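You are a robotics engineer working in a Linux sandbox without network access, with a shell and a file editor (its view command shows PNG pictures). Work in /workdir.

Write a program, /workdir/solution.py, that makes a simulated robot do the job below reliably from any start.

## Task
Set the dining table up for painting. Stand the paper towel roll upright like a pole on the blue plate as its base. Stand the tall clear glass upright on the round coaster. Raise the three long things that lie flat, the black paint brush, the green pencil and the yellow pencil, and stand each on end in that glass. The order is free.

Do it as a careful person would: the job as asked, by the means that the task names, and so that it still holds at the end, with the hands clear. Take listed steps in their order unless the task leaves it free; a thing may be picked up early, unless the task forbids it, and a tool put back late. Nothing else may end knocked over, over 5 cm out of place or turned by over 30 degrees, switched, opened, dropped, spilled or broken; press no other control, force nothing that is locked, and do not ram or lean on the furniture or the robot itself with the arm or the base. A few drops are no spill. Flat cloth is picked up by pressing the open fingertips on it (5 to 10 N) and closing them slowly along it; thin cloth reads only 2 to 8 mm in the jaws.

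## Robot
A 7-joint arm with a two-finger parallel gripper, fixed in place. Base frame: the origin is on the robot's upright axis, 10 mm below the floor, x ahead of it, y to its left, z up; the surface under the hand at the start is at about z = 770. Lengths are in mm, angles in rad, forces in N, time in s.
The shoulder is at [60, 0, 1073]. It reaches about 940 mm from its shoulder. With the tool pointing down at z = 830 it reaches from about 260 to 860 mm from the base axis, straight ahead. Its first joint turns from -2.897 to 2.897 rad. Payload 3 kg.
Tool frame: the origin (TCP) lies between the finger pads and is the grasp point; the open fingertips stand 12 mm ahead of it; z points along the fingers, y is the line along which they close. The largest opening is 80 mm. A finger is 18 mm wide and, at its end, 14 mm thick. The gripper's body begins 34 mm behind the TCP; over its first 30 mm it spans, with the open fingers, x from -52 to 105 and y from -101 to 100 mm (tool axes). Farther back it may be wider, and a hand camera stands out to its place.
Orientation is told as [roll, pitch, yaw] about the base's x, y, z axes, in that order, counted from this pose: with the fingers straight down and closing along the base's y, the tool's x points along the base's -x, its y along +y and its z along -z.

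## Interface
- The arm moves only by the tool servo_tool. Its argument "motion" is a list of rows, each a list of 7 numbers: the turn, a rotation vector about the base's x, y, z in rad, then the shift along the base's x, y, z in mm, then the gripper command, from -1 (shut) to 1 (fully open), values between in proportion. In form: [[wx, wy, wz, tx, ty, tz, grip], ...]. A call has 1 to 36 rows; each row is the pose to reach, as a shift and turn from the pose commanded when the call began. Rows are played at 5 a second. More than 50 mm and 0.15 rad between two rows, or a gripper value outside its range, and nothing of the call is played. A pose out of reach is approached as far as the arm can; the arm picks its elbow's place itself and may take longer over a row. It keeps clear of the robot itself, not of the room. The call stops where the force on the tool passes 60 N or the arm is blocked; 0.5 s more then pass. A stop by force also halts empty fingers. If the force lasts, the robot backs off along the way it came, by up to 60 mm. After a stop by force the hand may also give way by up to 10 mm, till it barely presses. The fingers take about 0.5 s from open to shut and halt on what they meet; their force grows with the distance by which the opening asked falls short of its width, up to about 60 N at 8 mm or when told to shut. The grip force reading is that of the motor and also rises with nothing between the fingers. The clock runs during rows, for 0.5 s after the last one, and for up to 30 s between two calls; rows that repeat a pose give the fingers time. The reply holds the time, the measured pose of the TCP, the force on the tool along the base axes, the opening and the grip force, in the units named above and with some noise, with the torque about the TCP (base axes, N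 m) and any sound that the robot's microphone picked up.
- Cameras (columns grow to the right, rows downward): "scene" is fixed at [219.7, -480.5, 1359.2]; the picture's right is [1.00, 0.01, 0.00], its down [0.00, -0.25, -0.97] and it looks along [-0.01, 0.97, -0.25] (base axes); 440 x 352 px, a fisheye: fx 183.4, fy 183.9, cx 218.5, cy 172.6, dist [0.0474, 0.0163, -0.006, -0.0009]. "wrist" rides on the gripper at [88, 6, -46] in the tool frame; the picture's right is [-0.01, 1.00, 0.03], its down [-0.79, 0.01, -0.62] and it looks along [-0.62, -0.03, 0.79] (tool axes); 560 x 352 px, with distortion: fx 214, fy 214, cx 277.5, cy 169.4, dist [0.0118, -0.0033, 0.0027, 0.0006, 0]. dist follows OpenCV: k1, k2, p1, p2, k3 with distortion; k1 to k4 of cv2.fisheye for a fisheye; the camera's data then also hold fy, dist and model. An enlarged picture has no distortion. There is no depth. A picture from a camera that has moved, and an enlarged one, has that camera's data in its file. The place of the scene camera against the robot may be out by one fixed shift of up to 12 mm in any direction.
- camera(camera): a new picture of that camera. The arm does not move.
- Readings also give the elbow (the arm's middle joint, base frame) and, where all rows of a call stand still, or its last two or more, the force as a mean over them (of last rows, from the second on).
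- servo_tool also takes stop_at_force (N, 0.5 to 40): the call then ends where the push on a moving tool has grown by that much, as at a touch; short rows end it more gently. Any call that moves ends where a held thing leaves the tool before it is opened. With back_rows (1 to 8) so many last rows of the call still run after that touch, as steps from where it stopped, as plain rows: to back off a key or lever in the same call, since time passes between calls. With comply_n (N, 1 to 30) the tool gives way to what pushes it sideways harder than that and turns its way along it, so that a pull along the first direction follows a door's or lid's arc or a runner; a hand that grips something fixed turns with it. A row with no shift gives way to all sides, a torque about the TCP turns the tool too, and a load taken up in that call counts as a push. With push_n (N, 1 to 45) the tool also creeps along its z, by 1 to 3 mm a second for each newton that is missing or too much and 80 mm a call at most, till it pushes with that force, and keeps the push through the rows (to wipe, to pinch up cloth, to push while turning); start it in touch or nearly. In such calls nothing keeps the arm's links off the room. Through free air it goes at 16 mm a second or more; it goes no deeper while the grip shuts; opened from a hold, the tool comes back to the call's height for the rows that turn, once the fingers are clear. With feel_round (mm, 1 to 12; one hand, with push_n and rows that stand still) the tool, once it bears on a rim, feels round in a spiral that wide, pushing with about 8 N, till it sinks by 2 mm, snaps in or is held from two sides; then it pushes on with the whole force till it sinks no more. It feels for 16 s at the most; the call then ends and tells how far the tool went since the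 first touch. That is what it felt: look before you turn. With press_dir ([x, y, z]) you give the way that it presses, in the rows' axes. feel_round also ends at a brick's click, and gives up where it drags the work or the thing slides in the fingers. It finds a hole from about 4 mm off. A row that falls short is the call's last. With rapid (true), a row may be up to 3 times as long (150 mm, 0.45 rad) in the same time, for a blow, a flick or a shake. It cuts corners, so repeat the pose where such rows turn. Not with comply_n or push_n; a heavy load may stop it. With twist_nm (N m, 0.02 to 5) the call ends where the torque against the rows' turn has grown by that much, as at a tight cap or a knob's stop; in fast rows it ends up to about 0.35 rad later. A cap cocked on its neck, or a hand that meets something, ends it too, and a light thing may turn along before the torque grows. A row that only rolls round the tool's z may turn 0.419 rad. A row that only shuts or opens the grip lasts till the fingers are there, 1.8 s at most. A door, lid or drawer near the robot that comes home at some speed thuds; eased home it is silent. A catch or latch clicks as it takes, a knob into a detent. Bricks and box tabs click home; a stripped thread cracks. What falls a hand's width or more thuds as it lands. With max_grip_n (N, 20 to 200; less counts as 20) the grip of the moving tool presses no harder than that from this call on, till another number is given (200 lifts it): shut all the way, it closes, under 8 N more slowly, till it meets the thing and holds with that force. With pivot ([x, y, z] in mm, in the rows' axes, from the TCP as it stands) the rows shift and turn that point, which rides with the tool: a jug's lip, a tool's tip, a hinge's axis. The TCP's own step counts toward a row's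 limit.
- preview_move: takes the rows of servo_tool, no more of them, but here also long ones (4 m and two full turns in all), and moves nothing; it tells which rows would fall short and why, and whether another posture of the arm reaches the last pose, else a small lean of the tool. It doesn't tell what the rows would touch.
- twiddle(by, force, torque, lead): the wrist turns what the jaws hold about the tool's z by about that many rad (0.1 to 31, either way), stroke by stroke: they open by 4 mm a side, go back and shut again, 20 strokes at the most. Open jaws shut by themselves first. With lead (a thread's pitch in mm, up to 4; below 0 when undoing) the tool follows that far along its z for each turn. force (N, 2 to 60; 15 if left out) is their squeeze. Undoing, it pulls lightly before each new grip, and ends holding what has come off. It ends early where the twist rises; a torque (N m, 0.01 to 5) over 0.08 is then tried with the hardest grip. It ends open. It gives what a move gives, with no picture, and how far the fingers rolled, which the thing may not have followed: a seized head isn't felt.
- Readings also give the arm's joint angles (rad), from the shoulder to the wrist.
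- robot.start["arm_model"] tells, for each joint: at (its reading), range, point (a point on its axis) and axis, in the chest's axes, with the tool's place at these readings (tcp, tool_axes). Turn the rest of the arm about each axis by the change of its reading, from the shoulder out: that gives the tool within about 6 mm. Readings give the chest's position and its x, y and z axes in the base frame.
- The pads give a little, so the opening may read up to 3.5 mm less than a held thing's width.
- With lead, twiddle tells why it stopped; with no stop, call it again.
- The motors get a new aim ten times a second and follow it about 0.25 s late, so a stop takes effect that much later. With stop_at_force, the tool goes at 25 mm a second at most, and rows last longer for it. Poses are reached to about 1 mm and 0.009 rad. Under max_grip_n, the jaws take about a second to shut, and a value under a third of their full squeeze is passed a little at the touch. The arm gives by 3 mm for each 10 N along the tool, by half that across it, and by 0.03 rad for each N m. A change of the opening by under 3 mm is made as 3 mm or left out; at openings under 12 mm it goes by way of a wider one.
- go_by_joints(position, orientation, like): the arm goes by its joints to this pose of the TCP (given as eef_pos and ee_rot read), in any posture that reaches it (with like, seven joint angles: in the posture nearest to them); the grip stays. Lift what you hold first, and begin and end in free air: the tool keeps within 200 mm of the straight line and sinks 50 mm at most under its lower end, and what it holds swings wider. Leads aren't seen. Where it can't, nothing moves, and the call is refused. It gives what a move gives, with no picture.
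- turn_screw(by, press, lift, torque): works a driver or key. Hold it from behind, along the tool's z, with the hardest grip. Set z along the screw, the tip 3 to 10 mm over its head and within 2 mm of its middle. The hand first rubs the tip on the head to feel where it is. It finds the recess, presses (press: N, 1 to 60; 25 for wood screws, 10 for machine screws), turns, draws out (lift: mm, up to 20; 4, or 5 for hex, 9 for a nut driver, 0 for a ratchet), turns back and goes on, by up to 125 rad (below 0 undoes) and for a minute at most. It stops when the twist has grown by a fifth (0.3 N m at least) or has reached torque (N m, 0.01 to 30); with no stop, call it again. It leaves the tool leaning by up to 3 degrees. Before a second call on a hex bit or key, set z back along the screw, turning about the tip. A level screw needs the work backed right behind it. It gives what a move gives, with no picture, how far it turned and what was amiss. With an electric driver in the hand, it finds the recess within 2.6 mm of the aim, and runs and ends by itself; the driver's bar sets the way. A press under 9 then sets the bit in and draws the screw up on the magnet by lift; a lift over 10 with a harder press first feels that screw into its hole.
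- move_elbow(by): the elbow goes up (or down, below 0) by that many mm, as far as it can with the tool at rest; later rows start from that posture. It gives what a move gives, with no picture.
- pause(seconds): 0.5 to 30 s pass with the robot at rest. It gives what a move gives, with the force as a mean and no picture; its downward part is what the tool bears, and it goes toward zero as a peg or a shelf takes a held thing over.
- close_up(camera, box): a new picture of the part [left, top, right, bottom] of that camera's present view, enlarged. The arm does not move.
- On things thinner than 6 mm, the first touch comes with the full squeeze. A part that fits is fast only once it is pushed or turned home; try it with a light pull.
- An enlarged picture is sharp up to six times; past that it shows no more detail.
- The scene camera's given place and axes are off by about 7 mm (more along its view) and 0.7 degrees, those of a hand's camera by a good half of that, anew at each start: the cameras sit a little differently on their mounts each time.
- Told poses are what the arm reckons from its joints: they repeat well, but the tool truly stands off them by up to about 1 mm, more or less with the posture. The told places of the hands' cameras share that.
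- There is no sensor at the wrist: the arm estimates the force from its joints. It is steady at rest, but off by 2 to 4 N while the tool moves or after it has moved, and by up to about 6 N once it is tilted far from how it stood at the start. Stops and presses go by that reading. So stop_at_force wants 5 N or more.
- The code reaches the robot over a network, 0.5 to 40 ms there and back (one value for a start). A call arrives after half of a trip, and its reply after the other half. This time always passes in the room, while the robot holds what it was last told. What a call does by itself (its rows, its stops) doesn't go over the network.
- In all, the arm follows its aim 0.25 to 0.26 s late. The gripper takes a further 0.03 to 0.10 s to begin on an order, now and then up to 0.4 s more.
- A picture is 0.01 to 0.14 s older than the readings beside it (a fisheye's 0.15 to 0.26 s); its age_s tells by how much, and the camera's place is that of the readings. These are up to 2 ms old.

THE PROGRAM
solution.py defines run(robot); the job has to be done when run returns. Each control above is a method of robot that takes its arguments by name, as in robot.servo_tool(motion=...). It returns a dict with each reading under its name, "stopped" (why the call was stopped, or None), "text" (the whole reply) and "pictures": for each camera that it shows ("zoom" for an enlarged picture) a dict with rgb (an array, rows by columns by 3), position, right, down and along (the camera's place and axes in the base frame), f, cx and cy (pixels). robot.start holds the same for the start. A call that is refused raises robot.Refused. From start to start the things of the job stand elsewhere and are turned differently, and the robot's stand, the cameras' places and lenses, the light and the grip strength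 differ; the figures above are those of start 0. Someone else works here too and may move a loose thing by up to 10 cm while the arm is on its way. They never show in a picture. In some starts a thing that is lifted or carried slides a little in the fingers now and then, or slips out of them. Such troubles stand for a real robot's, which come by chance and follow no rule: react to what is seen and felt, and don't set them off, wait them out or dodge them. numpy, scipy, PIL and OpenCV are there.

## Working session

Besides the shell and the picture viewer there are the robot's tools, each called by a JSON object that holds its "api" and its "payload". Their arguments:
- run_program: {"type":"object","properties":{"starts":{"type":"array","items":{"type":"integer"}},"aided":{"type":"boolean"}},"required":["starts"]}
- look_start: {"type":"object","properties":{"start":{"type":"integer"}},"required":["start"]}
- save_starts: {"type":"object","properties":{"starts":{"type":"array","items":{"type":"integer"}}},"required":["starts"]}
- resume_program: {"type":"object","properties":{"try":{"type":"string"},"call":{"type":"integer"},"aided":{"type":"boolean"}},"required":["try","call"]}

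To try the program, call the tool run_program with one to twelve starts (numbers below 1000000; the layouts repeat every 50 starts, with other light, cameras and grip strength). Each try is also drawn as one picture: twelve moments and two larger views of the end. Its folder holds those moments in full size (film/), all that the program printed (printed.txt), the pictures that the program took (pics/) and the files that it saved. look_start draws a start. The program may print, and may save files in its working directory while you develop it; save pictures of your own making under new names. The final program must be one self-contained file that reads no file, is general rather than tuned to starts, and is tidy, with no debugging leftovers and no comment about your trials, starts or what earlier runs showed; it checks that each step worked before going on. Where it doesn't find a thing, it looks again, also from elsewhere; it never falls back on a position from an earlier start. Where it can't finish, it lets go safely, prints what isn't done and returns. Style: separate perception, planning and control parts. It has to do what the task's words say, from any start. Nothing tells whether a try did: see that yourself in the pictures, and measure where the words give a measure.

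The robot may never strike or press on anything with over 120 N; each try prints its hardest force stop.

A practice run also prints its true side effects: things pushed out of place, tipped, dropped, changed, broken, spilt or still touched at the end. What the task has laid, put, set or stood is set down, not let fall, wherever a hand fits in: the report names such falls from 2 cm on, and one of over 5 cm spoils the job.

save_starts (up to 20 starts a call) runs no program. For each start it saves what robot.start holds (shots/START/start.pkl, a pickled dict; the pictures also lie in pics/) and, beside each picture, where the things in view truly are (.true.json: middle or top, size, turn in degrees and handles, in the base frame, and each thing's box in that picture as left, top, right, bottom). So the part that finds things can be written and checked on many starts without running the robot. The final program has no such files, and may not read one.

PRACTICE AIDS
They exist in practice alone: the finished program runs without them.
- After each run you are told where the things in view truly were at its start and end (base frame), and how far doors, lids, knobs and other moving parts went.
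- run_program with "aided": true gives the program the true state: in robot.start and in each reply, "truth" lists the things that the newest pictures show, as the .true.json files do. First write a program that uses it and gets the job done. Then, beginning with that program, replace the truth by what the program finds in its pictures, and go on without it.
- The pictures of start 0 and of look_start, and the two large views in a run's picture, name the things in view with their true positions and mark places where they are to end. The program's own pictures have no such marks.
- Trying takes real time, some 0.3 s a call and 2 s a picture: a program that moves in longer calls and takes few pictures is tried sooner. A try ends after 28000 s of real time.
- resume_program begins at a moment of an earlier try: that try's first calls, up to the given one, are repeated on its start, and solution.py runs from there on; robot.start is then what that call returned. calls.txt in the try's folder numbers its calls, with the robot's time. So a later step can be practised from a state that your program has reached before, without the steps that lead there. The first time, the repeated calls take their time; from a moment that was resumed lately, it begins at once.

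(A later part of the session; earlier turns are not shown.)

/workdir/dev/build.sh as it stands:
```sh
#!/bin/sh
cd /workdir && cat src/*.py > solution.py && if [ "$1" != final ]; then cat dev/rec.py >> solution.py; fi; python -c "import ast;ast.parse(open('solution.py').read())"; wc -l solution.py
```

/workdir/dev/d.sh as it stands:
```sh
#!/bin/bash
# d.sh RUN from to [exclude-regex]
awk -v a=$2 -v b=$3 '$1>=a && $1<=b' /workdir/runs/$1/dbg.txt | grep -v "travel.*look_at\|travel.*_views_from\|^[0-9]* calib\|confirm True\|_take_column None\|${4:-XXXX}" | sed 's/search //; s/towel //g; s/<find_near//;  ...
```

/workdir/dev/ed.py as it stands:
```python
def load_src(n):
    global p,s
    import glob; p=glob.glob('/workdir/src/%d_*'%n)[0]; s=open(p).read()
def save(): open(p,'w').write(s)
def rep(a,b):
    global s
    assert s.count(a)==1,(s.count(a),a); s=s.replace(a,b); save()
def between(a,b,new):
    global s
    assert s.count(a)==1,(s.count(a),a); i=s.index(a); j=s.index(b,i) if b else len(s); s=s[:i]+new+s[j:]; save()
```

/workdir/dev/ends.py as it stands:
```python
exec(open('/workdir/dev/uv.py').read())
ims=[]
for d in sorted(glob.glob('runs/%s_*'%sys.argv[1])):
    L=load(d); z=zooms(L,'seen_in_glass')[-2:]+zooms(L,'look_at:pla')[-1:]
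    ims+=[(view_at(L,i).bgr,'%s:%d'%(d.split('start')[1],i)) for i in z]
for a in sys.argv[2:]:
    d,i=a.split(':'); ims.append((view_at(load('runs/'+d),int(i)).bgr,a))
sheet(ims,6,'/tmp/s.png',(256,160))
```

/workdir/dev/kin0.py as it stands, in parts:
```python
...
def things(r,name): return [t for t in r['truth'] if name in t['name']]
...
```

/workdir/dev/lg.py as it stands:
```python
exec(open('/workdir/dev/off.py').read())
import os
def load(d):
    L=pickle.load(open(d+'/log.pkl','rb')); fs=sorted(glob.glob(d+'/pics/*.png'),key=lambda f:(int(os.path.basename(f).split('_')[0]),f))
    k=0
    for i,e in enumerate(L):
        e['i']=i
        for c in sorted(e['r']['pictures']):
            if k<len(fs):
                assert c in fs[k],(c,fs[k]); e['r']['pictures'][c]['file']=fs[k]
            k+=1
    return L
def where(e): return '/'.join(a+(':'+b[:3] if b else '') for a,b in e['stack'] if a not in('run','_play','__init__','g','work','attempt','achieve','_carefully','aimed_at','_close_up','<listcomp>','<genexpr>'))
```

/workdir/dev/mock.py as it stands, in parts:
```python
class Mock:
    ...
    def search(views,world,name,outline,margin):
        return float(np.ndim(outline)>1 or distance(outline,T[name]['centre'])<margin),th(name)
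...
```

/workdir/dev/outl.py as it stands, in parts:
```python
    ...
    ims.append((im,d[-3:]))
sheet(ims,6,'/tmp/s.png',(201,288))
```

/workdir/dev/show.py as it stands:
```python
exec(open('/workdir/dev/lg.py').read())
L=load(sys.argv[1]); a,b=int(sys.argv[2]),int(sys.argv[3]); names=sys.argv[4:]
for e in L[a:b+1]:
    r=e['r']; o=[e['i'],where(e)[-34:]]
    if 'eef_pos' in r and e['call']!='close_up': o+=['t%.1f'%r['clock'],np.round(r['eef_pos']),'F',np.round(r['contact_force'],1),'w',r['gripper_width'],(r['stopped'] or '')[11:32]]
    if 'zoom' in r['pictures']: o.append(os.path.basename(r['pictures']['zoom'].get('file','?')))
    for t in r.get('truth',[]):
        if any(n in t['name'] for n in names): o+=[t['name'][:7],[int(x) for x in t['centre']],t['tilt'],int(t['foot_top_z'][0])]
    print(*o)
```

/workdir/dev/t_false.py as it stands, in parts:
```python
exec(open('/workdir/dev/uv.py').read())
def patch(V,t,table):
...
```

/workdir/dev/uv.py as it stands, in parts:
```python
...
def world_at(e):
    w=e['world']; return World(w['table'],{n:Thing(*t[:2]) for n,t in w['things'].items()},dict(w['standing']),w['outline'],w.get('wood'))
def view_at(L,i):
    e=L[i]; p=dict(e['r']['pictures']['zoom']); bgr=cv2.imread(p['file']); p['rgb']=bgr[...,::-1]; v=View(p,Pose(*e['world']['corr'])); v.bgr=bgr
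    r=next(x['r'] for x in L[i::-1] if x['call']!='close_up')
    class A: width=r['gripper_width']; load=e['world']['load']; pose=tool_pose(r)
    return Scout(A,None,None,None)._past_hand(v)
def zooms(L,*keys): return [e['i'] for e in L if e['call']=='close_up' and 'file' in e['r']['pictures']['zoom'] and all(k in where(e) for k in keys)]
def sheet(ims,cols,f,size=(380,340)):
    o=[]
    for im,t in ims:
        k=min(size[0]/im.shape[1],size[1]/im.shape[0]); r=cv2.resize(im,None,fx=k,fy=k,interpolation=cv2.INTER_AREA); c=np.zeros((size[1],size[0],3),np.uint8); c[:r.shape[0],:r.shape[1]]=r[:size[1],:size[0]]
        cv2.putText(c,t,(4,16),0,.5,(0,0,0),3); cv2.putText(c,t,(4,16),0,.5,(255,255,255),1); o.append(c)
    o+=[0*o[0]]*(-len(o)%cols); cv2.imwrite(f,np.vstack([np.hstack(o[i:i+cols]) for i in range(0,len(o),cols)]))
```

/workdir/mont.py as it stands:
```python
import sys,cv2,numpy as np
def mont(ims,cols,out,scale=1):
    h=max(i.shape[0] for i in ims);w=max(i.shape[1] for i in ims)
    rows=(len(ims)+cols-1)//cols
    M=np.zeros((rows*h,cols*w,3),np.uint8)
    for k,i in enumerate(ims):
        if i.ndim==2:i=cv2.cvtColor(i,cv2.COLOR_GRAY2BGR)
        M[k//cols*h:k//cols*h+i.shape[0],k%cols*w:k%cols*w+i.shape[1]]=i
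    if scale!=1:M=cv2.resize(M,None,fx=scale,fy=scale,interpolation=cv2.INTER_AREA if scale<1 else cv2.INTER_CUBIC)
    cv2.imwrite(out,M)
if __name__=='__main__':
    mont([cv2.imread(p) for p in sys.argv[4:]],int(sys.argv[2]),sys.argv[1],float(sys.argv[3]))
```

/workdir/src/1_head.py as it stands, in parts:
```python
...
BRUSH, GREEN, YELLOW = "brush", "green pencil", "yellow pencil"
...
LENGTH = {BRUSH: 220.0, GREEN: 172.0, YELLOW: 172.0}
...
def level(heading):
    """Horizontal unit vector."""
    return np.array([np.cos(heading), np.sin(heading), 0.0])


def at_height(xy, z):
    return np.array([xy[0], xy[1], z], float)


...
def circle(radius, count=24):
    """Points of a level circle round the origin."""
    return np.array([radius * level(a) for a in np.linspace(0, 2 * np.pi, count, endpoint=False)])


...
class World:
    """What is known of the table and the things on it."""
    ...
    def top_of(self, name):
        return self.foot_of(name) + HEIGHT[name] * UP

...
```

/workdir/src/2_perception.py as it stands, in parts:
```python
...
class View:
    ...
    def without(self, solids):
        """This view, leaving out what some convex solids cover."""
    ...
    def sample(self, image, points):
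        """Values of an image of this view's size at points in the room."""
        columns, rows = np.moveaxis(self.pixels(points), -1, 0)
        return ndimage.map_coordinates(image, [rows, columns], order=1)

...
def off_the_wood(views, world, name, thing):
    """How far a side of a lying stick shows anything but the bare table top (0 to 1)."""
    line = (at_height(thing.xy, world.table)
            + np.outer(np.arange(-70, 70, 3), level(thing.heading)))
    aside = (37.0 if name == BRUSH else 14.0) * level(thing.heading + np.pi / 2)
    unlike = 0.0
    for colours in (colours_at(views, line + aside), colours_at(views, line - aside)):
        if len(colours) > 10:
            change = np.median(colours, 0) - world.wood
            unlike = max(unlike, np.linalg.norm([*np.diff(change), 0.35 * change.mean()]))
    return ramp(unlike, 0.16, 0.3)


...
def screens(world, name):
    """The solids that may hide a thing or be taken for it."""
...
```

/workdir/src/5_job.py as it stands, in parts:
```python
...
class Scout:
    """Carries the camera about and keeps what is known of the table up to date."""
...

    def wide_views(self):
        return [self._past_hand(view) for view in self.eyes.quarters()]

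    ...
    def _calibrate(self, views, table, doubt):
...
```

```bash
cd /workdir && export OMP_NUM_THREADS=1 OPENBLAS_NUM_THREADS=1 && cat > /tmp/c.py <<'EOF'
exec(open('/workdir/dev/uv.py').read())
def patch(V,t,table):
    s=np.arange(-140,140,.8); a=np.arange(-40,40,.8); P=at_height(t.xy,table+4)+s[None,:,None]*level(t.heading)+a[:,None,None]*level(t.heading+np.pi/2)
    tot=0;w=0
    for v in V:
        k=v.sample(v.clear,P); tot=tot+np.dstack([v.sample(v.bgr[...,c].astype(np.float32),P) for c in range(3)])*k[...,None]; w=w+k
    return (tot/(w[...,None]+1e-6)).astype(np.uint8)
ims=[]
for d in ('runs/021_start400','runs/021_start422'):
    L=load(d); z=zooms(L,'survey','wide_views'); V=[view_at(L,i) for i in z]
    k=[e['i'] for e in L if 'survey' in where(e)][-1]+1; w0=world_at(L[k])
    class E: pass
    S=Scout(None,E,None,World(770.)); S._calibrate(V,770.,15.); w0.wood=S.world.wood
    n=YELLOW; f,t=search(V,w0,n,w0.outline,80); W=[v.without(screens(w0,n)) for v in V]; ims.append((patch(W,t,w0.table),'%.2f %.2f'%(f,off_the_wood(W,w0,n,t))))
    t=w0.things[n]; h=level(t.heading)*LENGTH[n]/2; sol=np.vstack([w0.top_of(n)+e*h+circle(10) for e in (-1,1)])
    W=[v.without([sol]) for v in W[-12:-8]]; f,t=search(W,w0,n,w0.outline,80); ims.append((patch(W,t,w0.table),'%.2f %.2f'%(f,off_the_wood(W,w0,n,t))))
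sheet(ims,2,'/tmp/s.png',(480,140))
EOF
python /tmp/c.py
```

```text
(no output)
```

View /tmp/s.png

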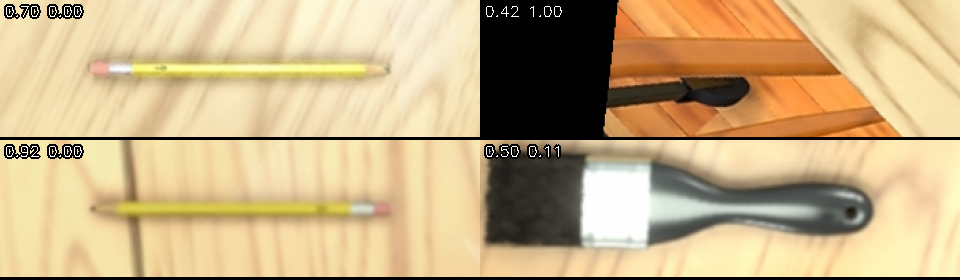

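```bash
cd /workdir && export OMP_NUM_THREADS=1 OPENBLAS_NUM_THREADS=1 && cat > /tmp/e.py <<'EOF'
exec(open('/workdir/dev/ed.py').read())
load_src(2)
rep('''            change = np.median(colours, 0) - world.wood
            unlike = max(unlike, np.linalg.norm([*np.diff(change), 0.35 * change.mean()]))
''','''            change = colours - world.wood
            tint, shade = np.linalg.norm(np.diff(change), axis=1), change.mean(1)
            unlike = max(unlike, np.median(np.hypot(tint, 0.35 * shade)))
''')
EOF
python /tmp/e.py; sed -i 's/^sheet.*/print([t for _,t in ims])/' /tmp/c.py; python /tmp/c.py; cat > /tmp/a.py <<'EOF'
import pickle,numpy as np
C=pickle.load(open('/tmp/cand0.pkl','rb'))+pickle.load(open('/tmp/cand1.pkl','rb'))
def u(c):
    p,k=c['patch']; p=np.float32(p); o=0; a=37 if c['n']=='brush' else 14
    for s in (np.s_[50+a,70:210],np.s_[50-a,70:210]):
        v=p[s][k[s]]-c['wood']
        if len(v)>30: o=max(o,np.median(np.hypot(np.linalg.norm(np.diff(v),axis=1),.35*v.mean(1))))
    return o
bad=lambda c:c['kind']=='false' or c['d']=='452' and c['n'][0]=='y' and c['i']>140
print(np.round(sorted(u(c) for c in C if not bad(c) and c['f']>.45)[-8:],2),np.round(sorted(u(c) for c in C if bad(c) and c['f']>.45)[:8],2))
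EOF
python /tmp/a.py; dev/build.sh
```

```text
['0.70 0.00', '0.42 1.00', '0.92 0.00', '0.23 1.00']
[0.12 0.12 0.12 0.13 0.13 0.14 0.17 0.17] [0.28 0.3  0.3  0.3  0.3  0.3  0.31 0.31]
2056 solution.py
```

{"api": "run_program", "payload": {"starts": [464,465,466,467,468,469,470,471,472,473,474,475]}}

```text
start 464: the program ran to its end; ended at 395 s after 241 calls; force stops 0; side effects: none; picture: runs/031_start464/film.png
truly, at the start (base frame, mm): paper towel roll middle [758.0, 230.0, 894.0], turned -66.0 degrees; waffle plate middle [823.0, -193.0, 767.0], turned -167.0 degrees; water glass middle [830.0, 375.0, 825.0], turned 129.0 degrees; coaster middle [517.0, 342.0, 758.0], turned -119.0 degrees; paint brush middle [420.0, 17.0, 763.0], turned 109.0 degrees; pencil middle [655.0, 549.0, 759.0], turned -66.0 degrees; pencil middle [416.0, 371.0, 759.0], turned -59.0 degrees
truly, at the end (base frame, mm): paper towel roll middle [822.0, -193.0, 909.0], turned -67.0 degrees; waffle plate middle [823.0, -193.0, 767.0], turned -167.0 degrees; water glass middle [516.0, 342.0, 832.0], turned 85.0 degrees; coaster middle [518.0, 342.0, 758.0], turned -119.0 degrees; paint brush middle [520.0, 338.0, 881.0], turned 150.0 degrees; pencil middle [494.0, 352.0, 857.0], turned 168.0 degrees
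The table is set up for painting.

start 465: the program ran to its end; ended at 314 s after 193 calls; force stops 0; side effects: none; picture: runs/031_start465/film.png
truly, at the start (base frame, mm): paper towel roll middle [917.0, 73.0, 906.0], turned 137.0 degrees; waffle plate middle [745.0, -232.0, 779.0], turned 157.0 degrees; water glass middle [813.0, 222.0, 837.0], turned 151.0 degrees; coaster middle [607.0, 11.0, 770.0], turned 10.0 degrees; paint brush middle [444.0, -185.0, 775.0], turned 74.0 degrees; pencil middle [683.0, 480.0, 771.0], turned 171.0 degrees; pencil middle [520.0, 214.0, 771.0], turned -23.0 degrees
truly, at the end (base frame, mm): paper towel roll middle [744.0, -233.0, 920.0], turned 135.0 degrees; waffle plate middle [745.0, -232.0, 779.0], turned 157.0 degrees; water glass middle [607.0, 12.0, 844.0], turned 121.0 degrees; coaster middle [607.0, 11.0, 770.0], turned 10.0 degrees; paint brush middle [603.0, 4.0, 893.0], turned 59.0 degrees; pencil middle [609.0, 35.0, 868.0], turned 98.0 degrees; pencil middle [593.0, -9.0, 869.0], turned -123.0 degrees
The table is set up for painting.

start 466: the program ran to its end; ended at 426 s after 283 calls; force stops 0; side effects: none; picture: runs/031_start466/film.png
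truly, at the start (base frame, mm): paper towel roll middle [795.0, -70.0, 896.0], turned 81.0 degrees; waffle plate middle [757.0, -321.0, 769.0], turned 35.0 degrees; water glass middle [845.0, 311.0, 826.0], turned -126.0 degrees; coaster middle [759.0, 110.0, 760.0], turned 49.0 degrees; paint brush middle [450.0, 11.0, 764.0], turned 32.0 degrees; pencil middle [625.0, 464.0, 760.0], turned -113.0 degrees; pencil middle [523.0, 219.0, 760.0], turned -134.0 degrees
truly, at the end (base frame, mm): paper towel roll middle [757.0, -322.0, 910.0], turned 79.0 degrees; waffle plate middle [758.0, -321.0, 769.0], turned 35.0 degrees; water glass middle [761.0, 111.0, 833.0], turned -141.0 degrees; coaster middle [759.0, 110.0, 760.0], turned 49.0 degrees; paint brush middle [760.0, 106.0, 882.0], turned 112.0 degrees
towel roll: the towel roll is no longer where it was
green pencil: the arm was stopped: the held thing left the tool; the commanded pose is now the measured one
The table is set up for painting.

start 467: the program ran to its end; ended at 427 s after 270 calls; force stops 0; side effects: none; picture: runs/031_start467/film.png
truly, at the start (base frame, mm): paper towel roll middle [865.0, 53.0, 909.0], turned -161.0 degrees; waffle plate middle [808.0, -175.0, 782.0], turned 66.0 degrees; water glass middle [788.0, 288.0, 840.0], turned 135.0 degrees; coaster middle [688.0, 257.0, 773.0], turned 102.0 degrees; paint brush middle [585.0, -97.0, 778.0], turned -93.0 degrees; pencil middle [724.0, 511.0, 774.0], turned 165.0 degrees; pencil middle [441.0, 466.0, 774.0], turned 58.0 degrees
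truly, at the end (base frame, mm): paper towel roll middle [807.0, -180.0, 923.0], turned -166.0 degrees; waffle plate middle [806.0, -181.0, 782.0], turned 69.0 degrees; water glass middle [689.0, 257.0, 847.0], turned 120.0 degrees; coaster middle [688.0, 257.0, 773.0], turned 102.0 degrees; paint brush middle [689.0, 257.0, 896.0], turned 105.0 degrees; pencil middle [683.0, 280.0, 872.0], turned 97.0 degrees; pencil middle [706.0, 275.0, 872.0], turned 42.0 degrees
towel roll: it does not bear where it should
green pencil: the arm was stopped: stopped in row 4: the held thing left the tool; the commanded pose is now the measured one
yellow pencil: the fingers stand 0 mm apart
yellow pencil: the arm was stopped: the held thing left the tool; the commanded pose is now the measured one
The table is set up for painting.

start 468: the program ran to its end; ended at 382 s after 254 calls; force stops 0; side effects: none; picture: runs/031_start468/film.png
truly, at the start (base frame, mm): paper towel roll middle [850.0, 25.0, 903.0], turned 17.0 degrees; waffle plate middle [665.0, -231.0, 776.0], turned -26.0 degrees; water glass middle [733.0, 240.0, 834.0], turned 117.0 degrees; coaster middle [637.0, 43.0, 767.0], turned -87.0 degrees; paint brush middle [485.0, 30.0, 772.0], turned -90.0 degrees; pencil middle [690.0, 418.0, 768.0], turned -75.0 degrees; pencil middle [460.0, 364.0, 768.0], turned -79.0 degrees
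truly, at the end (base frame, mm): paper towel roll middle [664.0, -234.0, 916.0], turned 3.0 degrees; waffle plate middle [665.0, -234.0, 776.0], turned -26.0 degrees; water glass middle [637.0, 43.0, 841.0], turned 126.0 degrees; coaster middle [637.0, 43.0, 767.0], turned -87.0 degrees; paint brush middle [632.0, 34.0, 889.0], turned -119.0 degrees; pencil middle [622.0, 63.0, 866.0], turned 123.0 degrees; pencil middle [656.0, 53.0, 864.0], turned 95.0 degrees
towel roll: the towel roll is no longer where it was
glass: it slid in the fingers or met something
yellow pencil: the arm was stopped: the held thing left the tool; the commanded pose is now the measured one
The table is set up for painting.

start 469: the program ran to its end; ended at 443 s after 250 calls; force stops 0; side effects: none; picture: runs/031_start469/film.png
truly, at the start (base frame, mm): paper towel roll middle [876.0, -41.0, 895.0], turned 1.0 degrees; waffle plate middle [817.0, -320.0, 768.0], turned -19.0 degrees; water glass middle [799.0, 130.0, 825.0], turned 173.0 degrees; coaster middle [649.0, 14.0, 759.0], turned 50.0 degrees; paint brush middle [463.0, -317.0, 763.0], turned 94.0 degrees; pencil middle [689.0, 250.0, 759.0], turned 165.0 degrees; pencil middle [599.0, 188.0, 759.0], turned 179.0 degrees
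truly, at the end (base frame, mm): paper towel roll middle [817.0, -325.0, 907.0], turned -16.0 degrees; waffle plate middle [818.0, -324.0, 768.0], turned -17.0 degrees; water glass middle [649.0, 13.0, 832.0], turned 176.0 degrees; coaster middle [649.0, 14.0, 759.0], turned 50.0 degrees; paint brush middle [649.0, 7.0, 881.0], turned 90.0 degrees; pencil middle [650.0, 36.0, 857.0], turned 86.0 degrees; pencil middle [630.0, 27.0, 857.0], turned -49.0 degrees
towel roll: it does not bear where it should
towel roll: it does not bear where it should
The table is set up for painting.

start 470: the program ran to its end; ended at 477 s after 305 calls; force stops 0; side effects: none; picture: runs/031_start470/film.png
truly, at the start (base frame, mm): paper towel roll middle [894.0, -160.0, 905.0], turned 13.0 degrees; waffle plate middle [549.0, -254.0, 778.0], turned 95.0 degrees; water glass middle [789.0, 329.0, 836.0], turned -62.0 degrees; coaster middle [690.0, -4.0, 769.0], turned -97.0 degrees; paint brush middle [438.0, 0.0, 774.0], turned -81.0 degrees; pencil middle [602.0, 270.0, 770.0], turned -67.0 degrees; pencil middle [536.0, 227.0, 770.0], turned -95.0 degrees
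truly, at the end (base frame, mm): paper towel roll middle [549.0, -255.0, 919.0], turned -45.0 degrees; waffle plate middle [550.0, -255.0, 778.0], turned 95.0 degrees; water glass middle [691.0, -3.0, 843.0], turned -107.0 degrees; coaster middle [690.0, -3.0, 769.0], turned -97.0 degrees; paint brush middle [693.0, -10.0, 892.0], turned 105.0 degrees
towel roll: it slid in the fingers or met something
brush: the arm has no free way
The table is set up for painting.

start 471: the program ran to its end; ended at 305 s after 196 calls; force stops 0; side effects: none; picture: runs/031_start471/film.png
truly, at the start (base frame, mm): paper towel roll middle [884.0, -19.0, 892.0], turned -98.0 degrees; waffle plate middle [785.0, -289.0, 765.0], turned -48.0 degrees; water glass middle [712.0, 239.0, 822.0], turned -79.0 degrees; coaster middle [659.0, 78.0, 756.0], turned 77.0 degrees; paint brush middle [439.0, -146.0, 760.0], turned 119.0 degrees; pencil middle [479.0, 306.0, 756.0], turned -79.0 degrees; pencil middle [450.0, 126.0, 756.0], turned -85.0 degrees
truly, at the end (base frame, mm): paper towel roll middle [783.0, -294.0, 906.0], turned -91.0 degrees; waffle plate middle [783.0, -295.0, 765.0], turned -49.0 degrees; water glass middle [658.0, 77.0, 829.0], turned -79.0 degrees; coaster middle [659.0, 78.0, 756.0], turned 77.0 degrees; paint brush middle [655.0, 71.0, 878.0], turned 76.0 degrees; pencil middle [653.0, 101.0, 854.0], turned -88.0 degrees; pencil middle [672.0, 96.0, 854.0], turned -135.0 degrees
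REFUSED go_by_joints it found no way there; nothing moved
The table is set up for painting.

start 472: the program ran to its end; ended at 363 s after 233 calls; force stops 0; side effects: none; picture: runs/031_start472/film.png
truly, at the start (base frame, mm): paper towel roll middle [860.0, 296.0, 892.0], turned 21.0 degrees; waffle plate middle [620.0, -186.0, 765.0], turned -74.0 degrees; water glass middle [669.0, 338.0, 823.0], turned -3.0 degrees; coaster middle [632.0, 123.0, 756.0], turned -123.0 degrees; paint brush middle [459.0, -218.0, 761.0], turned -103.0 degrees; pencil middle [723.0, 483.0, 757.0], turned 141.0 degrees; pencil middle [471.0, 211.0, 757.0], turned -81.0 degrees
truly, at the end (base frame, mm): paper towel roll middle [620.0, -186.0, 906.0], turned -55.0 degrees; waffle plate middle [620.0, -186.0, 765.0], turned -74.0 degrees; water glass middle [633.0, 129.0, 830.0], turned -8.0 degrees; coaster middle [632.0, 123.0, 756.0], turned -123.0 degrees; paint brush middle [633.0, 122.0, 878.0], turned -60.0 degrees; pencil middle [618.0, 131.0, 850.0], turned 51.0 degrees
green pencil: the green pencil is no longer where it was
glass: it slid in the fingers or met something
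The table is set up for painting.

start 473: the program ran to its end; ended at 305 s after 189 calls; force stops 0; side effects: none; picture: runs/031_start473/film.png
truly, at the start (base frame, mm): paper towel roll middle [852.0, -127.0, 908.0], turned -108.0 degrees; waffle plate middle [783.0, -401.0, 781.0], turned -86.0 degrees; water glass middle [870.0, 53.0, 839.0], turned 122.0 degrees; coaster middle [671.0, 12.0, 772.0], turned -118.0 degrees; paint brush middle [338.0, -171.0, 777.0], turned -124.0 degrees; pencil middle [683.0, 275.0, 773.0], turned 161.0 degrees; pencil middle [469.0, 218.0, 773.0], turned -137.0 degrees
truly, at the end (base frame, mm): paper towel roll middle [781.0, -402.0, 922.0], turned -108.0 degrees; waffle plate middle [783.0, -401.0, 781.0], turned -86.0 degrees; water glass middle [659.0, 10.0, 846.0], turned 75.0 degrees; coaster middle [671.0, 12.0, 772.0], turned -118.0 degrees; paint brush middle [663.0, 6.0, 893.0], turned -101.0 degrees; pencil middle [649.0, 5.0, 866.0], turned 173.0 degrees; pencil middle [655.0, -6.0, 866.0], turned 137.0 degrees
The table is set up for painting.

start 474: the program ran to its end; ended at 447 s after 276 calls; force stops 0; side effects: none; picture: runs/031_start474/film.png
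truly, at the start (base frame, mm): paper towel roll middle [919.0, -83.0, 897.0], turned 78.0 degrees; waffle plate middle [704.0, -363.0, 770.0], turned -84.0 degrees; water glass middle [894.0, 221.0, 828.0], turned 174.0 degrees; coaster middle [693.0, 113.0, 761.0], turned -26.0 degrees; paint brush middle [372.0, -217.0, 766.0], turned -104.0 degrees; pencil middle [675.0, 294.0, 762.0], turned 107.0 degrees; pencil middle [546.0, 122.0, 762.0], turned -107.0 degrees
truly, at the end (base frame, mm): paper towel roll middle [697.0, -376.0, 910.0], turned 67.0 degrees; waffle plate middle [697.0, -376.0, 770.0], turned -83.0 degrees; water glass middle [694.0, 112.0, 835.0], turned 100.0 degrees; coaster middle [693.0, 113.0, 761.0], turned -26.0 degrees; paint brush middle [693.0, 105.0, 884.0], turned 90.0 degrees; pencil middle [689.0, 136.0, 860.0], turned 98.0 degrees; pencil middle [708.0, 130.0, 860.0], turned -132.0 degrees
towel roll: the fingers met something on their way down
towel roll: it does not bear where it should
yellow pencil: the fingers stand 0 mm apart
The table is set up for painting.

start 475: the program ran to its end; ended at 340 s after 199 calls; force stops 0; side effects: none; picture: runs/031_start475/film.png
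truly, at the start (base frame, mm): paper towel roll middle [797.0, 28.0, 894.0], turned 39.0 degrees; waffle plate middle [659.0, -256.0, 767.0], turned -144.0 degrees; water glass middle [869.0, 188.0, 824.0], turned 108.0 degrees; coaster middle [525.0, 44.0, 758.0], turned 44.0 degrees; paint brush middle [340.0, -132.0, 763.0], turned -92.0 degrees; pencil middle [708.0, 381.0, 758.0], turned -40.0 degrees; pencil middle [494.0, 186.0, 758.0], turned -168.0 degrees
truly, at the end (base frame, mm): paper towel roll middle [660.0, -256.0, 907.0], turned 43.0 degrees; waffle plate middle [660.0, -257.0, 767.0], turned -144.0 degrees; water glass middle [525.0, 47.0, 831.0], turned 52.0 degrees; coaster middle [525.0, 45.0, 758.0], turned 44.0 degrees; paint brush middle [530.0, 43.0, 880.0], turned 4.0 degrees; pencil middle [531.0, 56.0, 851.0], turned -78.0 degrees
The table is set up for painting.
```

```bash
cd /workdir && export OMP_NUM_THREADS=1 OPENBLAS_NUM_THREADS=1 && python dev/ends.py 031; dev/d.sh 031_start473 50 200; for r in 467 469 471 474; do echo $r; grep "touch\|carried\|PRINT\|grip" runs/031_start$r/dbg.txt | head -22 | tr '\n' ';' | sed 's/<_carefully//g; s/<_carry_column//g; s/<_take_column//g'; echo; done
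```

```text
50 glass 0.93 (868.2 53.8);50 plate:T 0.68 (779.1 -402.7);50 coaster:T 0.75 (669.4 9.6);50 green:T 0.93 (682.4 271.5 h161);50 yellow:T 0.92 (468.7 215.6 h43);50 brush:T 0.76 (336.0 -171.5 h56);53 travel <_felt_table Move(c-2.4 h0 t0.00);54 touch <_felt_table -0.16;57 plate 0.69 (781.5 -400.5);60 roll 0.82 (851.9 -126.6);62 travel <_approach Move(c1.6 h300 t0.30);63 roll 0.88 (851.7 -127.8);65 grip <_take_column 58.10;67 carried <_carry_column None;68 plate 0.87 (781.9 -399.4);69 touch <move_column -0.31;75 plate 0.81 (783.1 -399.0);77 roll 0.85 (777.3 -403.0);79 coaster 0.83 (669.7 11.0);81 glass 0.92 (868.6 53.8);82 travel <_approach Move(c1.6 h330 t0.30);83 glass 0.91 (870.2 54.0);85 glass 0.71 (872.1 54.1);86 grip <_take_column 69.60;88 carried <_carry_column None;89 coaster 0.80 (670.0 11.9);90 touch <move_column 1.35;95 coaster 0.83 (668.5 13.3);97 glass 0.90 (669.4 9.3);99 green 0.92 (681.5 274.6 h161);101 travel <_approach Move(c1.4 h341 t0.30);103 touch <_fingers_to_table 0.09;105 grip <_take_stick 6.30;108 glass 0.92 (670.2 10.5);110 travel <_insert Move(c0.9 h270 t0.30);112 touch <_insert 0.09;122 IN green 0.53 [[0,15,9],[0,34,180]];124 yellow 0.53 (470.2 215.7 h44);126 travel <_approach Move(c1.6 h224 t0.50);128 touch <_fingers_to_table 0.77;130 grip <_take_stick 6.60;133 glass 0.90 (668.6 9.5);135 travel <_insert Move(c1.2 h285 t0.50);137 touch <_insert -0.45;147 IN green 0.47 [[11,19,9],[-27,-11,174]];147 IN yellow 0.87 [[-4,22,9],[10,-40,169]];149 brush 0.83 (336.3 -172.0 h56);151 travel <_approach Move(c7.6 h56 t0.70);153 touch <_fingers_to_table 0.84;155 grip <_take_stick 50.40;159 glass 0.84 (670.6 9.9);162 travel <_insert Move(c5.8 h255 t0.70);166 touch <_insert 3.22;177 IN green 0.35 [[-21,8,9],[-27,-21,178]];177 IN brush 0.78 [[-21,8,9],[-32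,-24,226]];177 IN yellow 0.65 [[-4,22,9],[-33,-20,173]];179 plate 0.83 (783.4 -401.1);181 roll 0.85 (777.3 -403.4);183 coaster 0.59 (667.4 11.6);185 glass 0.65 (657.4 9.2);189 IN brush 0.78 [[8,13,9],[-19,-17,225]];189 IN yellow 0.78 [[-4,-22,9],[-28,28,172]];189 IN green 0.39 [[8,13,9],[-39,-3,174]];189 PRINT The table is set up for painting.<run The table is set up for painting.;
467
55 touch <_felt_table 2.70;65 touch  None;66 grip  52.00;68 carried  None;72 touch <move_column 10.75;72 PRINT towel roll: it does not bear where it should towel roll: it does not bear where it should;75 carried  None;77 touch <recover -30.93;90 touch  None;91 grip  54.10;93 carried  None;95 touch <move_column 1.35;111 touch  None;113 grip  70.70;115 carried  None;117 touch <move_column -0.01;130 touch <_fingers_to_table 0.42;132 grip <_take_stick 6.00;133 PRINT green pencil: the arm was stopped: stopped in row 4: the held thing left the tool; the commanded pose is now the measured one green pencil: the arm was stopped: stopped in row 4: the held thing left the tool; the commanded pose is now the measured one;143 touch <_fingers_to_table 0.52;145 grip <_take_stick 5.50;152 touch <_insert 0.38;
469
52 touch <_felt_table 0.79;64 touch  None;65 grip  54.10;67 carried  None;71 touch <move_column 13.25;71 PRINT towel roll: it does not bear where it should towel roll: it does not bear where it should;74 carried  None;76 touch <recover -21.05;92 touch  None;93 grip  57.10;95 carried  None;99 touch <move_column 12.45;99 PRINT towel roll: it does not bear where it should towel roll: it does not bear where it should;102 carried  None;104 touch <recover -19.55;120 touch  None;121 grip  54.10;123 carried  None;125 touch <move_column -0.65;141 touch  None;143 grip  68.30;145 carried  None;
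471
51 touch <_felt_table 1.32;61 touch  None;62 grip  58.10;64 carried  None;68 touch <move_column 3.09;84 touch  None;86 grip  70.30;88 carried  None;90 touch <move_column 0.35;103 touch <_fingers_to_table 0.68;105 grip <_take_stick 6.70;115 touch <_insert 1.24;131 touch <_fingers_to_table 0.48;133 grip <_take_stick 6.70;142 touch <_insert 0.96;160 touch <_fingers_to_table 0.80;162 grip <_take_stick 50.50;164 PRINT REFUSED go_by_joints<f it found no way there; nothing moved;172 touch <_insert 1.83;195 PRINT The table is set up for painting.<run The table is set up for painting.;
474
54 touch <_felt_table 2.80;64 touch  None;65 grip  60.00;67 carried  None;69 touch <move_column 1.79;92 touch  4.68;92 PRINT towel roll: the fingers met something on their way down towel roll: the fingers met something on their way down;105 touch  None;106 grip  55.10;108 carried  None;109 touch <move_column None;109 PRINT towel roll: it does not bear where it should towel roll: it does not bear where it should;113 touch <recover -4.82;127 touch  None;128 grip  58.90;130 carried  None;132 touch <move_column 0.88;148 touch  None;150 grip  69.20;152 carried  None;154 touch <move_column 0.09;168 touch <_fingers_to_table 0.67;
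```

View /tmp/s.png

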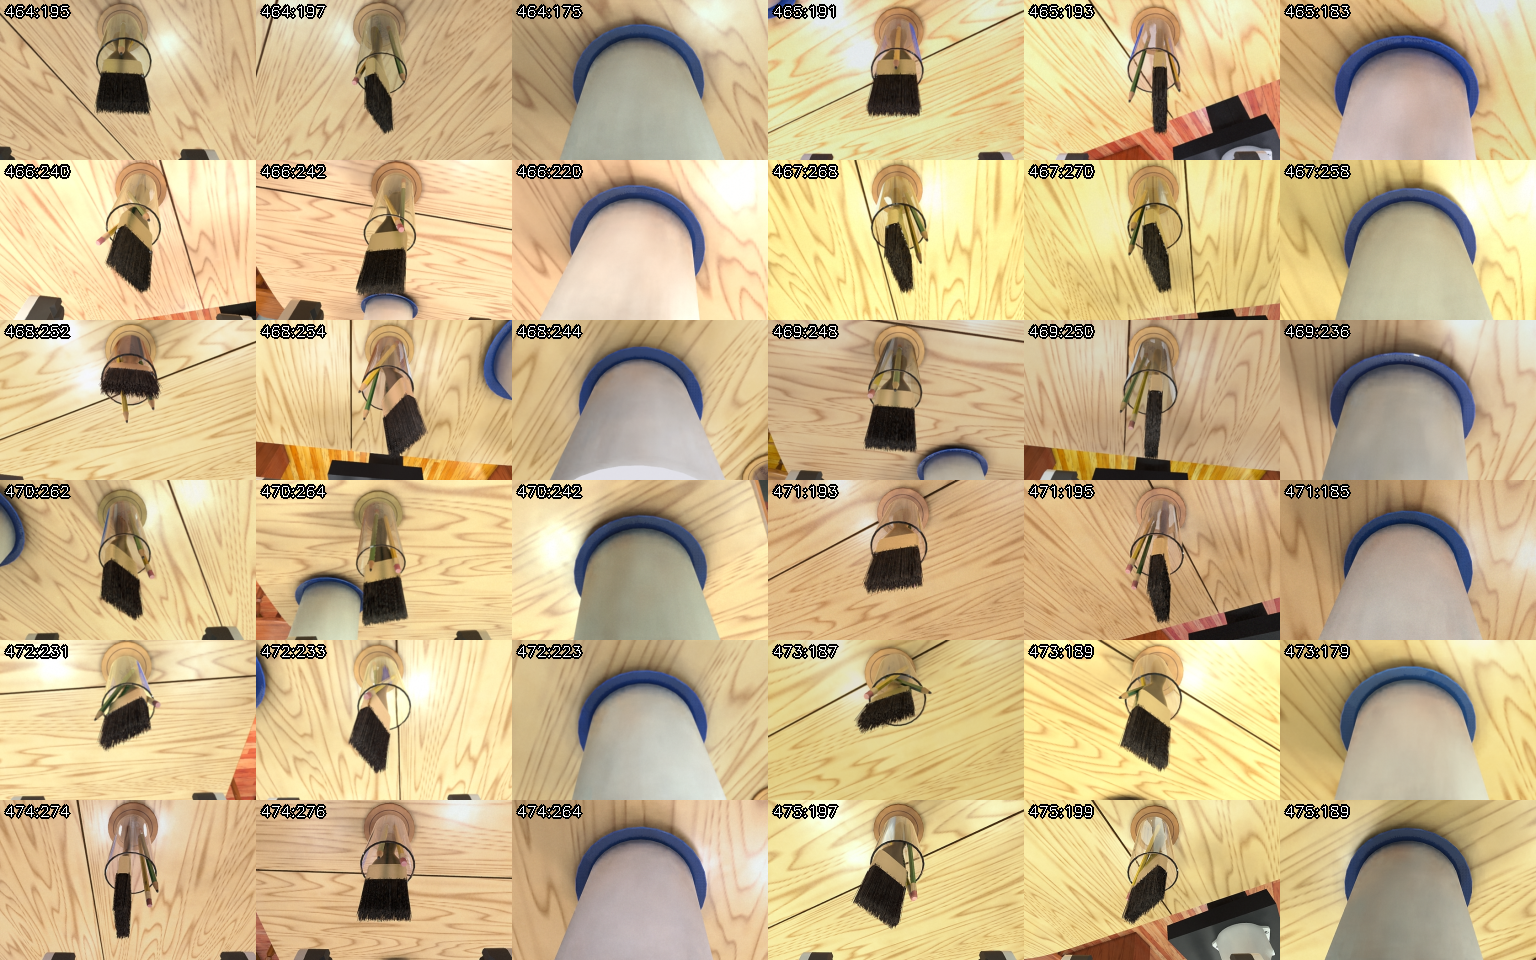

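```bash
cd /workdir && export OMP_NUM_THREADS=1 OPENBLAS_NUM_THREADS=1 && python dev/show.py runs/031_start473 160 174; echo; python dev/show.py runs/031_start469 64 78; echo; python dev/show.py runs/031_start471 61 70
```

```text
160 k:bru/_insert:bru/travel/_swing_to t260.1 [ 731.   64. 1202.] F [1.9 4.1 1.3] w 50.4 
161 k:bru/_insert:bru/travel/_swing_to t262.7 [ 669.    4. 1192.] F [ 0.1  0.6 -1.6] w 50.4 
162 k:bru/_insert:bru/travel/_swing_to t263.6 [ 668.    4. 1151.] F [-1.  -0.5 -0.1] w 50.4 
163 ck:bru/_insert:bru/touch_down/feel t271.3 [669.   4. 972.] F [ 0.2  2.  -1.2] w 50.4 
164 ck:bru/_insert:bru/touch_down/feel t273.9 [670.   4. 950.] F [0.9 0.  0.3] w 50.4 row 11: the force on 
165 :bru/_insert:bru/touch_down/follow t274.7 [669.   4. 953.] F [ 0.5  0.7 -1.9] w 50.4 
166 ck:bru/_insert:bru/touch_down/feel t276.3 [669.   4. 950.] F [-0.5  0.7  0.1] w 50.4 row 6: the force on t
167 _stick:bru/_insert:bru/move/follow t277.1 [668.   4. 950.] F [-0.9  1.  -2. ] w 50.4 
168 u/_insert:bru/_release:bru/open_to t278.2 [669.   4. 950.] F [-0.9  0.6 -0.2] w 56.3 
169 u/_insert:bru/_release:bru/open_to t279.3 [669.   4. 950.] F [-1.1  0.4 -0.2] w 64.4 
170 _stick:bru/_insert:bru/move/follow t281.3 [653. -52. 998.] F [0.  1.5 0. ] w 64.4 
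171 k:bru/_insert:bru/_withdraw/follow t282.8 [ 653.  -52. 1058.] F [-0.6  1.8 -1.9] w 64.4 
172 :bru/_insert:bru/_withdraw/open_to t283.9 [ 654.  -51. 1059.] F [-0.3  1.9 -1.9] w 80.1 
173 glass/look_at:gla/travel/_swing_to t284.8 [ 654.  -52. 1099.] F [-0.2 -0.8  0. ] w 80.1 
174 glass/look_at:gla/travel/_swing_to t286.8 [ 671.  -11. 1108.] F [0.2 2.7 1.6] w 80.1 

64 w/_take_column:tow/touch_down/feel t91.2 [ 842.  -75. 1022.] F [0.  0.8 0.1] w 75.9 
65 e_column:tow/_take_column:tow/grip t92.6 [ 842.  -74. 1022.] F [-1.3 -0.2  2.3] w 54.1 
66 :tow/_carry_column:tow/move/follow t93.5 [ 842.  -74. 1036.] F [ 0.4  1.1 -5. ] w 52.1 
67 column:tow/_carry_column:tow/carry t106.0 [ 783. -353. 1065.] F [ 0.   1.3 -4. ] w 51.5 
68 n:tow/confirm_base:tow/view_of:pla 081_zoom.png
69 move_column:tow/touch_down/feel t107.9 [ 784. -353. 1049.] F [-0.1  1.1 -1.8] w 51.5 row 6: the force on t
70 move_column:tow/touch_down/follow t108.6 [ 783. -353. 1052.] F [-0.4 -0.2 -4.5] w 51.5 
71 move_column:tow/touch_down/feel t109.9 [ 784. -353. 1049.] F [-0.1  1.  -3.1] w 51.5 row 4: the force on t
72 recover:tow/holds_something t111.4 [ 784. -353. 1049.] F [ 0.1  0.9 -3.4] w 51.5 
73 :tow/_carry_column:tow/move/follow t112.8 [ 783. -353. 1080.] F [ 0.2  0.3 -3.9] w 51.5 
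74 _aside:tow/_carry_column:tow/carry t122.5 [ 672. -166. 1052.] F [-0.6 -0.3 -3.2] w 51.2 
75 recover:tow/holds_something t124.1 [ 672. -166. 1052.] F [-0.6 -0.5 -3.3] w 51.2 
76 recover:tow/touch_down/feel t127.5 [ 672. -166. 1031.] F [ 0.   0.4 -2.4] w 51.2 row 14: the force on 
77 recover:tow/_release:tow/open_to t128.6 [ 672. -166. 1032.] F [ 1.7 -1.   2.6] w 58.7 
78 recover:tow/_release:tow/open_to t129.7 [ 672. -166. 1031.] F [ 0.3 -1.3  0.7] w 65.3 

61 w/_take_column:tow/touch_down/feel t78.7 [ 849.  -53. 1018.] F [-1.3  1.7 -0.4] w 76.0 
62 e_column:tow/_take_column:tow/grip t80.0 [ 849.  -53. 1018.] F [-1.6  2.8 -1.2] w 58.1 
63 :tow/_carry_column:tow/move/follow t81.0 [ 849.  -54. 1030.] F [-1.7  0.5 -7.8] w 55.9 
64 column:tow/_carry_column:tow/carry t93.5 [ 750. -322. 1061.] F [-0.3  1.  -9.5] w 55.7 
65 n:tow/confirm_base:tow/view_of:pla 076_zoom.png
66 move_column:tow/touch_down/feel t96.3 [ 750. -323. 1036.] F [-0.3  0.3 -4.7] w 55.7 row 11: the force on 
67 move_column:tow/touch_down/follow t97.2 [ 750. -322. 1038.] F [-1.1  1.4 -7.5] w 55.7 
68 move_column:tow/touch_down/feel t98.9 [ 750. -322. 1035.] F [-1.2  1.2 -5.6] w 55.7 row 6: the force on t
69 ve_column:tow/_release:tow/open_to t100.2 [ 750. -322. 1035.] F [-1.5  0.3  1.5] w 62.1 
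70 ve_column:tow/_release:tow/open_to t101.3 [ 750. -322. 1035.] F [ 0.   1.  -0.6] w 69.3 
```

View /workdir/runs/031_start466/film.png

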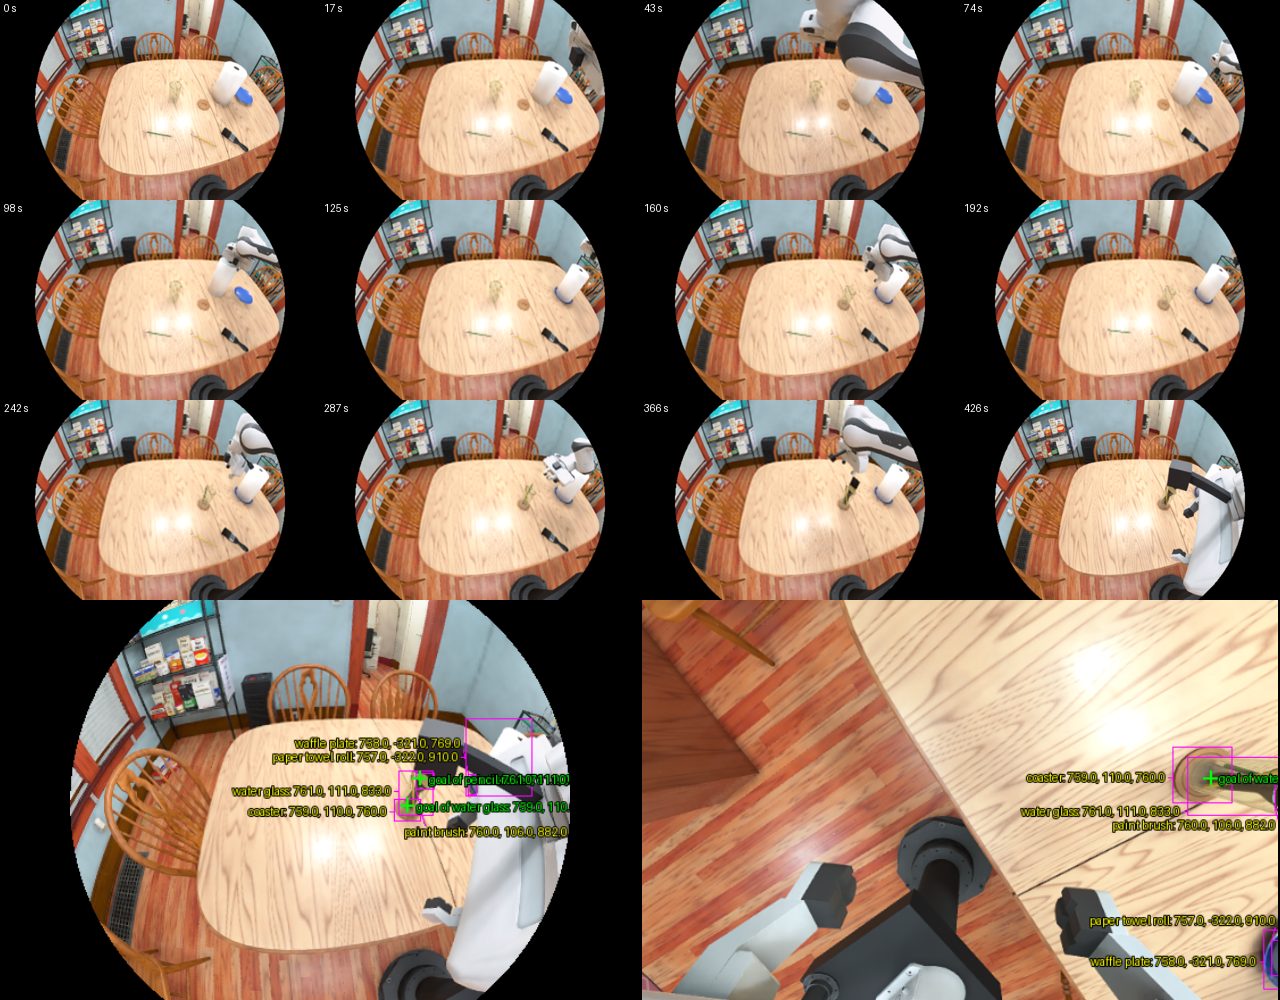

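```bash
cd /workdir && export OMP_NUM_THREADS=1 OPENBLAS_NUM_THREADS=1 && grep -n "PRINT" runs/031_start470/dbg.txt | cut -c1-80; dev/d.sh 031_start470 185 250; echo; dev/d.sh 031_start474 56 140;  python dev/show.py runs/031_start474 105 115
```

```text
33:70 PRINT towel roll: it slid in the fingers or met something<_carefully towel
108:198 PRINT brush: the arm has no free way<_carefully brush: the arm has no fr
176:305 PRINT The table is set up for painting.<run The table is set up for pain
185 glass 0.88 (692.0 -2.5);186 travel <_insert Move(c5.9 h195 t0.30);190 touch <_insert 20.99;193 travel <_insert Move(c7.9 h195 t0.30);197 touch <_insert 19.48;198 PRINT brush: the arm has no free way;202 travel <_lay_stick Move(c1.1 h17 t0.30);203 touch <_lay_stick 0.56;211 brush 0.84 (805.2 230.6 h17);213 travel <_approach Move(c3.7 h17 t0.70);215 touch <_fingers_to_table 1.11;217 grip <_take_stick 50.30;222 glass 0.89 (690.7 -2.4);224 travel <_insert Move(c2.5 h285 t0.70);228 touch <_insert 15.35;239 IN brush 0.86 [[4,-7,9],[-11,-10,228]];239 IN yellow 0.50 [[21,8,9],[21,25,180]];239 IN green 0.20 [[17,14,9],[-5,34,178]];242 plate 0.82 (550.6 -253.2);244 roll 0.90 (547.2 -252.8);246 coaster 0.83 (690.8 -2.4);248 glass 0.80 (691.1 -2.5);

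57 plate 0.87 (703.0 -363.6);60 roll 0.89 (918.5 -83.5);62 travel <_approach Move(c2.1 h315 t0.42);63 roll 0.89 (918.3 -83.6);65 grip <_take_column 60.00;67 carried <_carry_column None;68 plate 0.00 (759.5 -346.3);69 touch <move_column 1.79;76 plate 0.31 (700.0 -373.9);80 plate 0.29 (700.2 -374.0);82 plate 0.77 (699.0 -375.0);84 roll 0.81 (711.0 -453.4);86 roll 0.76 (710.4 -448.5);88 travel <_approach Move(c1.2 h270 t0.15);89 roll 0.59 (713.1 -444.2);92 touch <_take_column 4.68;92 PRINT roll: the fingers met something on their way down;98 plate 0.90 (698.4 -375.2);101 roll 0.78 (711.6 -451.9);103 travel <_approach Move(c1.3 h255 t0.15);104 roll 0.67 (715.6 -443.8);106 grip <_take_column 55.10;108 carried <_carry_column None;109 touch <move_column None;109 PRINT roll: it does not bear where it should;113 touch <recover -4.82;120 plate 0.88 (699.3 -375.4);123 roll 0.88 (518.1 -474.0);125 travel <_approach Move(c1.1 h210 t0.15);126 roll 0.87 (517.6 -473.9);128 grip <_take_column 58.90;130 carried <_carry_column None;131 plate 0.92 (700.0 -375.3);132 touch <move_column 0.88;139 plate 0.89 (697.2 -374.9);
105 w/_take_column:tow/touch_down/feel t162.8 [ 665. -439. 1036.] F [-0.3  0.7  1.1] w 75.6 
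106 e_column:tow/_take_column:tow/grip t164.2 [ 665. -439. 1037.] F [-0.6  1.   0.1] w 55.1 
107 :tow/_carry_column:tow/move/follow t165.4 [ 664. -439. 1064.] F [-1.6  1.4 -3.9] w 52.8 
108 column:tow/_carry_column:tow/carry t173.8 [ 473. -461. 1054.] F [-1.2  2.3 -4.5] w 52.8 
109 move_column:tow/touch_down/feel t177.8 [ 473. -461. 1012.] F [-0.5  2.1 -3.8] w 52.8 
110 recover:tow/holds_something t179.3 [ 473. -461. 1012.] F [-0.7  2.2 -3.8] w 52.8 
111 r:tow/_carry_aside:tow/move/follow t180.0 [ 473. -460. 1017.] F [-0.8  2.2 -6.7] w 52.8 
112 recover:tow/holds_something t181.6 [ 473. -460. 1017.] F [-0.7  2.3 -6.6] w 52.8 
113 recover:tow/touch_down/feel t183.4 [ 473. -460. 1012.] F [-0.3  2.7 -4.9] w 52.8 row 6: the force on t
114 recover:tow/_release:tow/open_to t185.1 [ 473. -461. 1012.] F [1.3 4.3 1.6] w 59.3 
115 recover:tow/_release:tow/open_to t186.0 [ 473. -461. 1011.] F [0.7 3.5 0.3] w 66.5 
```

```bash
cd /workdir && export OMP_NUM_THREADS=1 OPENBLAS_NUM_THREADS=1 && python dev/show.py runs/031_start474 64 76; cat > /tmp/c.py <<'EOF'
exec(open('/workdir/dev/uv.py').read())
L=load('runs/031_start474'); ims=[]
for i in (65,66,67,69,70,71,72,73):
    ims.append((cv2.imread(L[i]['r']['pictures']['wrist']['file']),str(i)))
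for i in (76,80,82,86): ims.append((view_at(L,i).bgr,str(i)))
sheet(ims,4,'/tmp/s.png',(376,235))
EOF
python /tmp/c.py
```

```text
64 w/_take_column:tow/touch_down/feel t88.5 [ 885. -117. 1026.] F [0.3 0.5 1.1] w 76.0 
65 e_column:tow/_take_column:tow/grip t89.8 [ 884. -117. 1026.] F [-0.3  0.3 -0.4] w 60.0 
66 :tow/_carry_column:tow/move/follow t91.3 [ 884. -118. 1040.] F [-1.4  0.5 -7.1] w 55.5 
67 column:tow/_carry_column:tow/carry t106.4 [ 668. -398. 1069.] F [ 0.   0.5 -3.5] w 54.3 
68 n:tow/confirm_base:tow/view_of:pla 080_zoom.png
69 move_column:tow/touch_down/feel t109.6 [ 669. -398. 1041.] F [-1.2 -1.2 -2.3] w 54.0 row 13: the force on 
70 ve_column:tow/_release:tow/open_to t110.7 [ 669. -398. 1042.] F [ 0.1 -2.3  0.4] w 61.6 
71 ve_column:tow/_release:tow/open_to t111.9 [ 669. -398. 1042.] F [ 0.1 -1.8  0.2] w 67.6 
72 move_column:tow/_withdraw/follow t113.4 [ 669. -398. 1100.] F [ 0.9  3.2 -6.2] w 67.6 
73 move_column:tow/_withdraw/open_to t115.0 [ 669. -398. 1099.] F [-0.1  3.  -5.4] w 79.8 
74 d:pla/look_at:pla/travel/_swing_to t115.9 [ 669. -398. 1137.] F [ 0.2  1.9 -6.8] w 79.8 
75 d:pla/look_at:pla/travel/_swing_to t118.7 [ 539. -428. 1092.] F [-0.6  0.4 -1.7] w 79.8 
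76 _found:pla/look_at:pla/view_of:pla 089_zoom.pngTraceback (most recent call last):
  File "/tmp/c.py", line 4, in <module>
    ims.append((cv2.imread(L[i]['r']['pictures']['wrist']['file']),str(i)))
                           ~~~~~~~~~~~~~~~~~~~~~^^^^^^^^^
KeyError: 'wrist'
```

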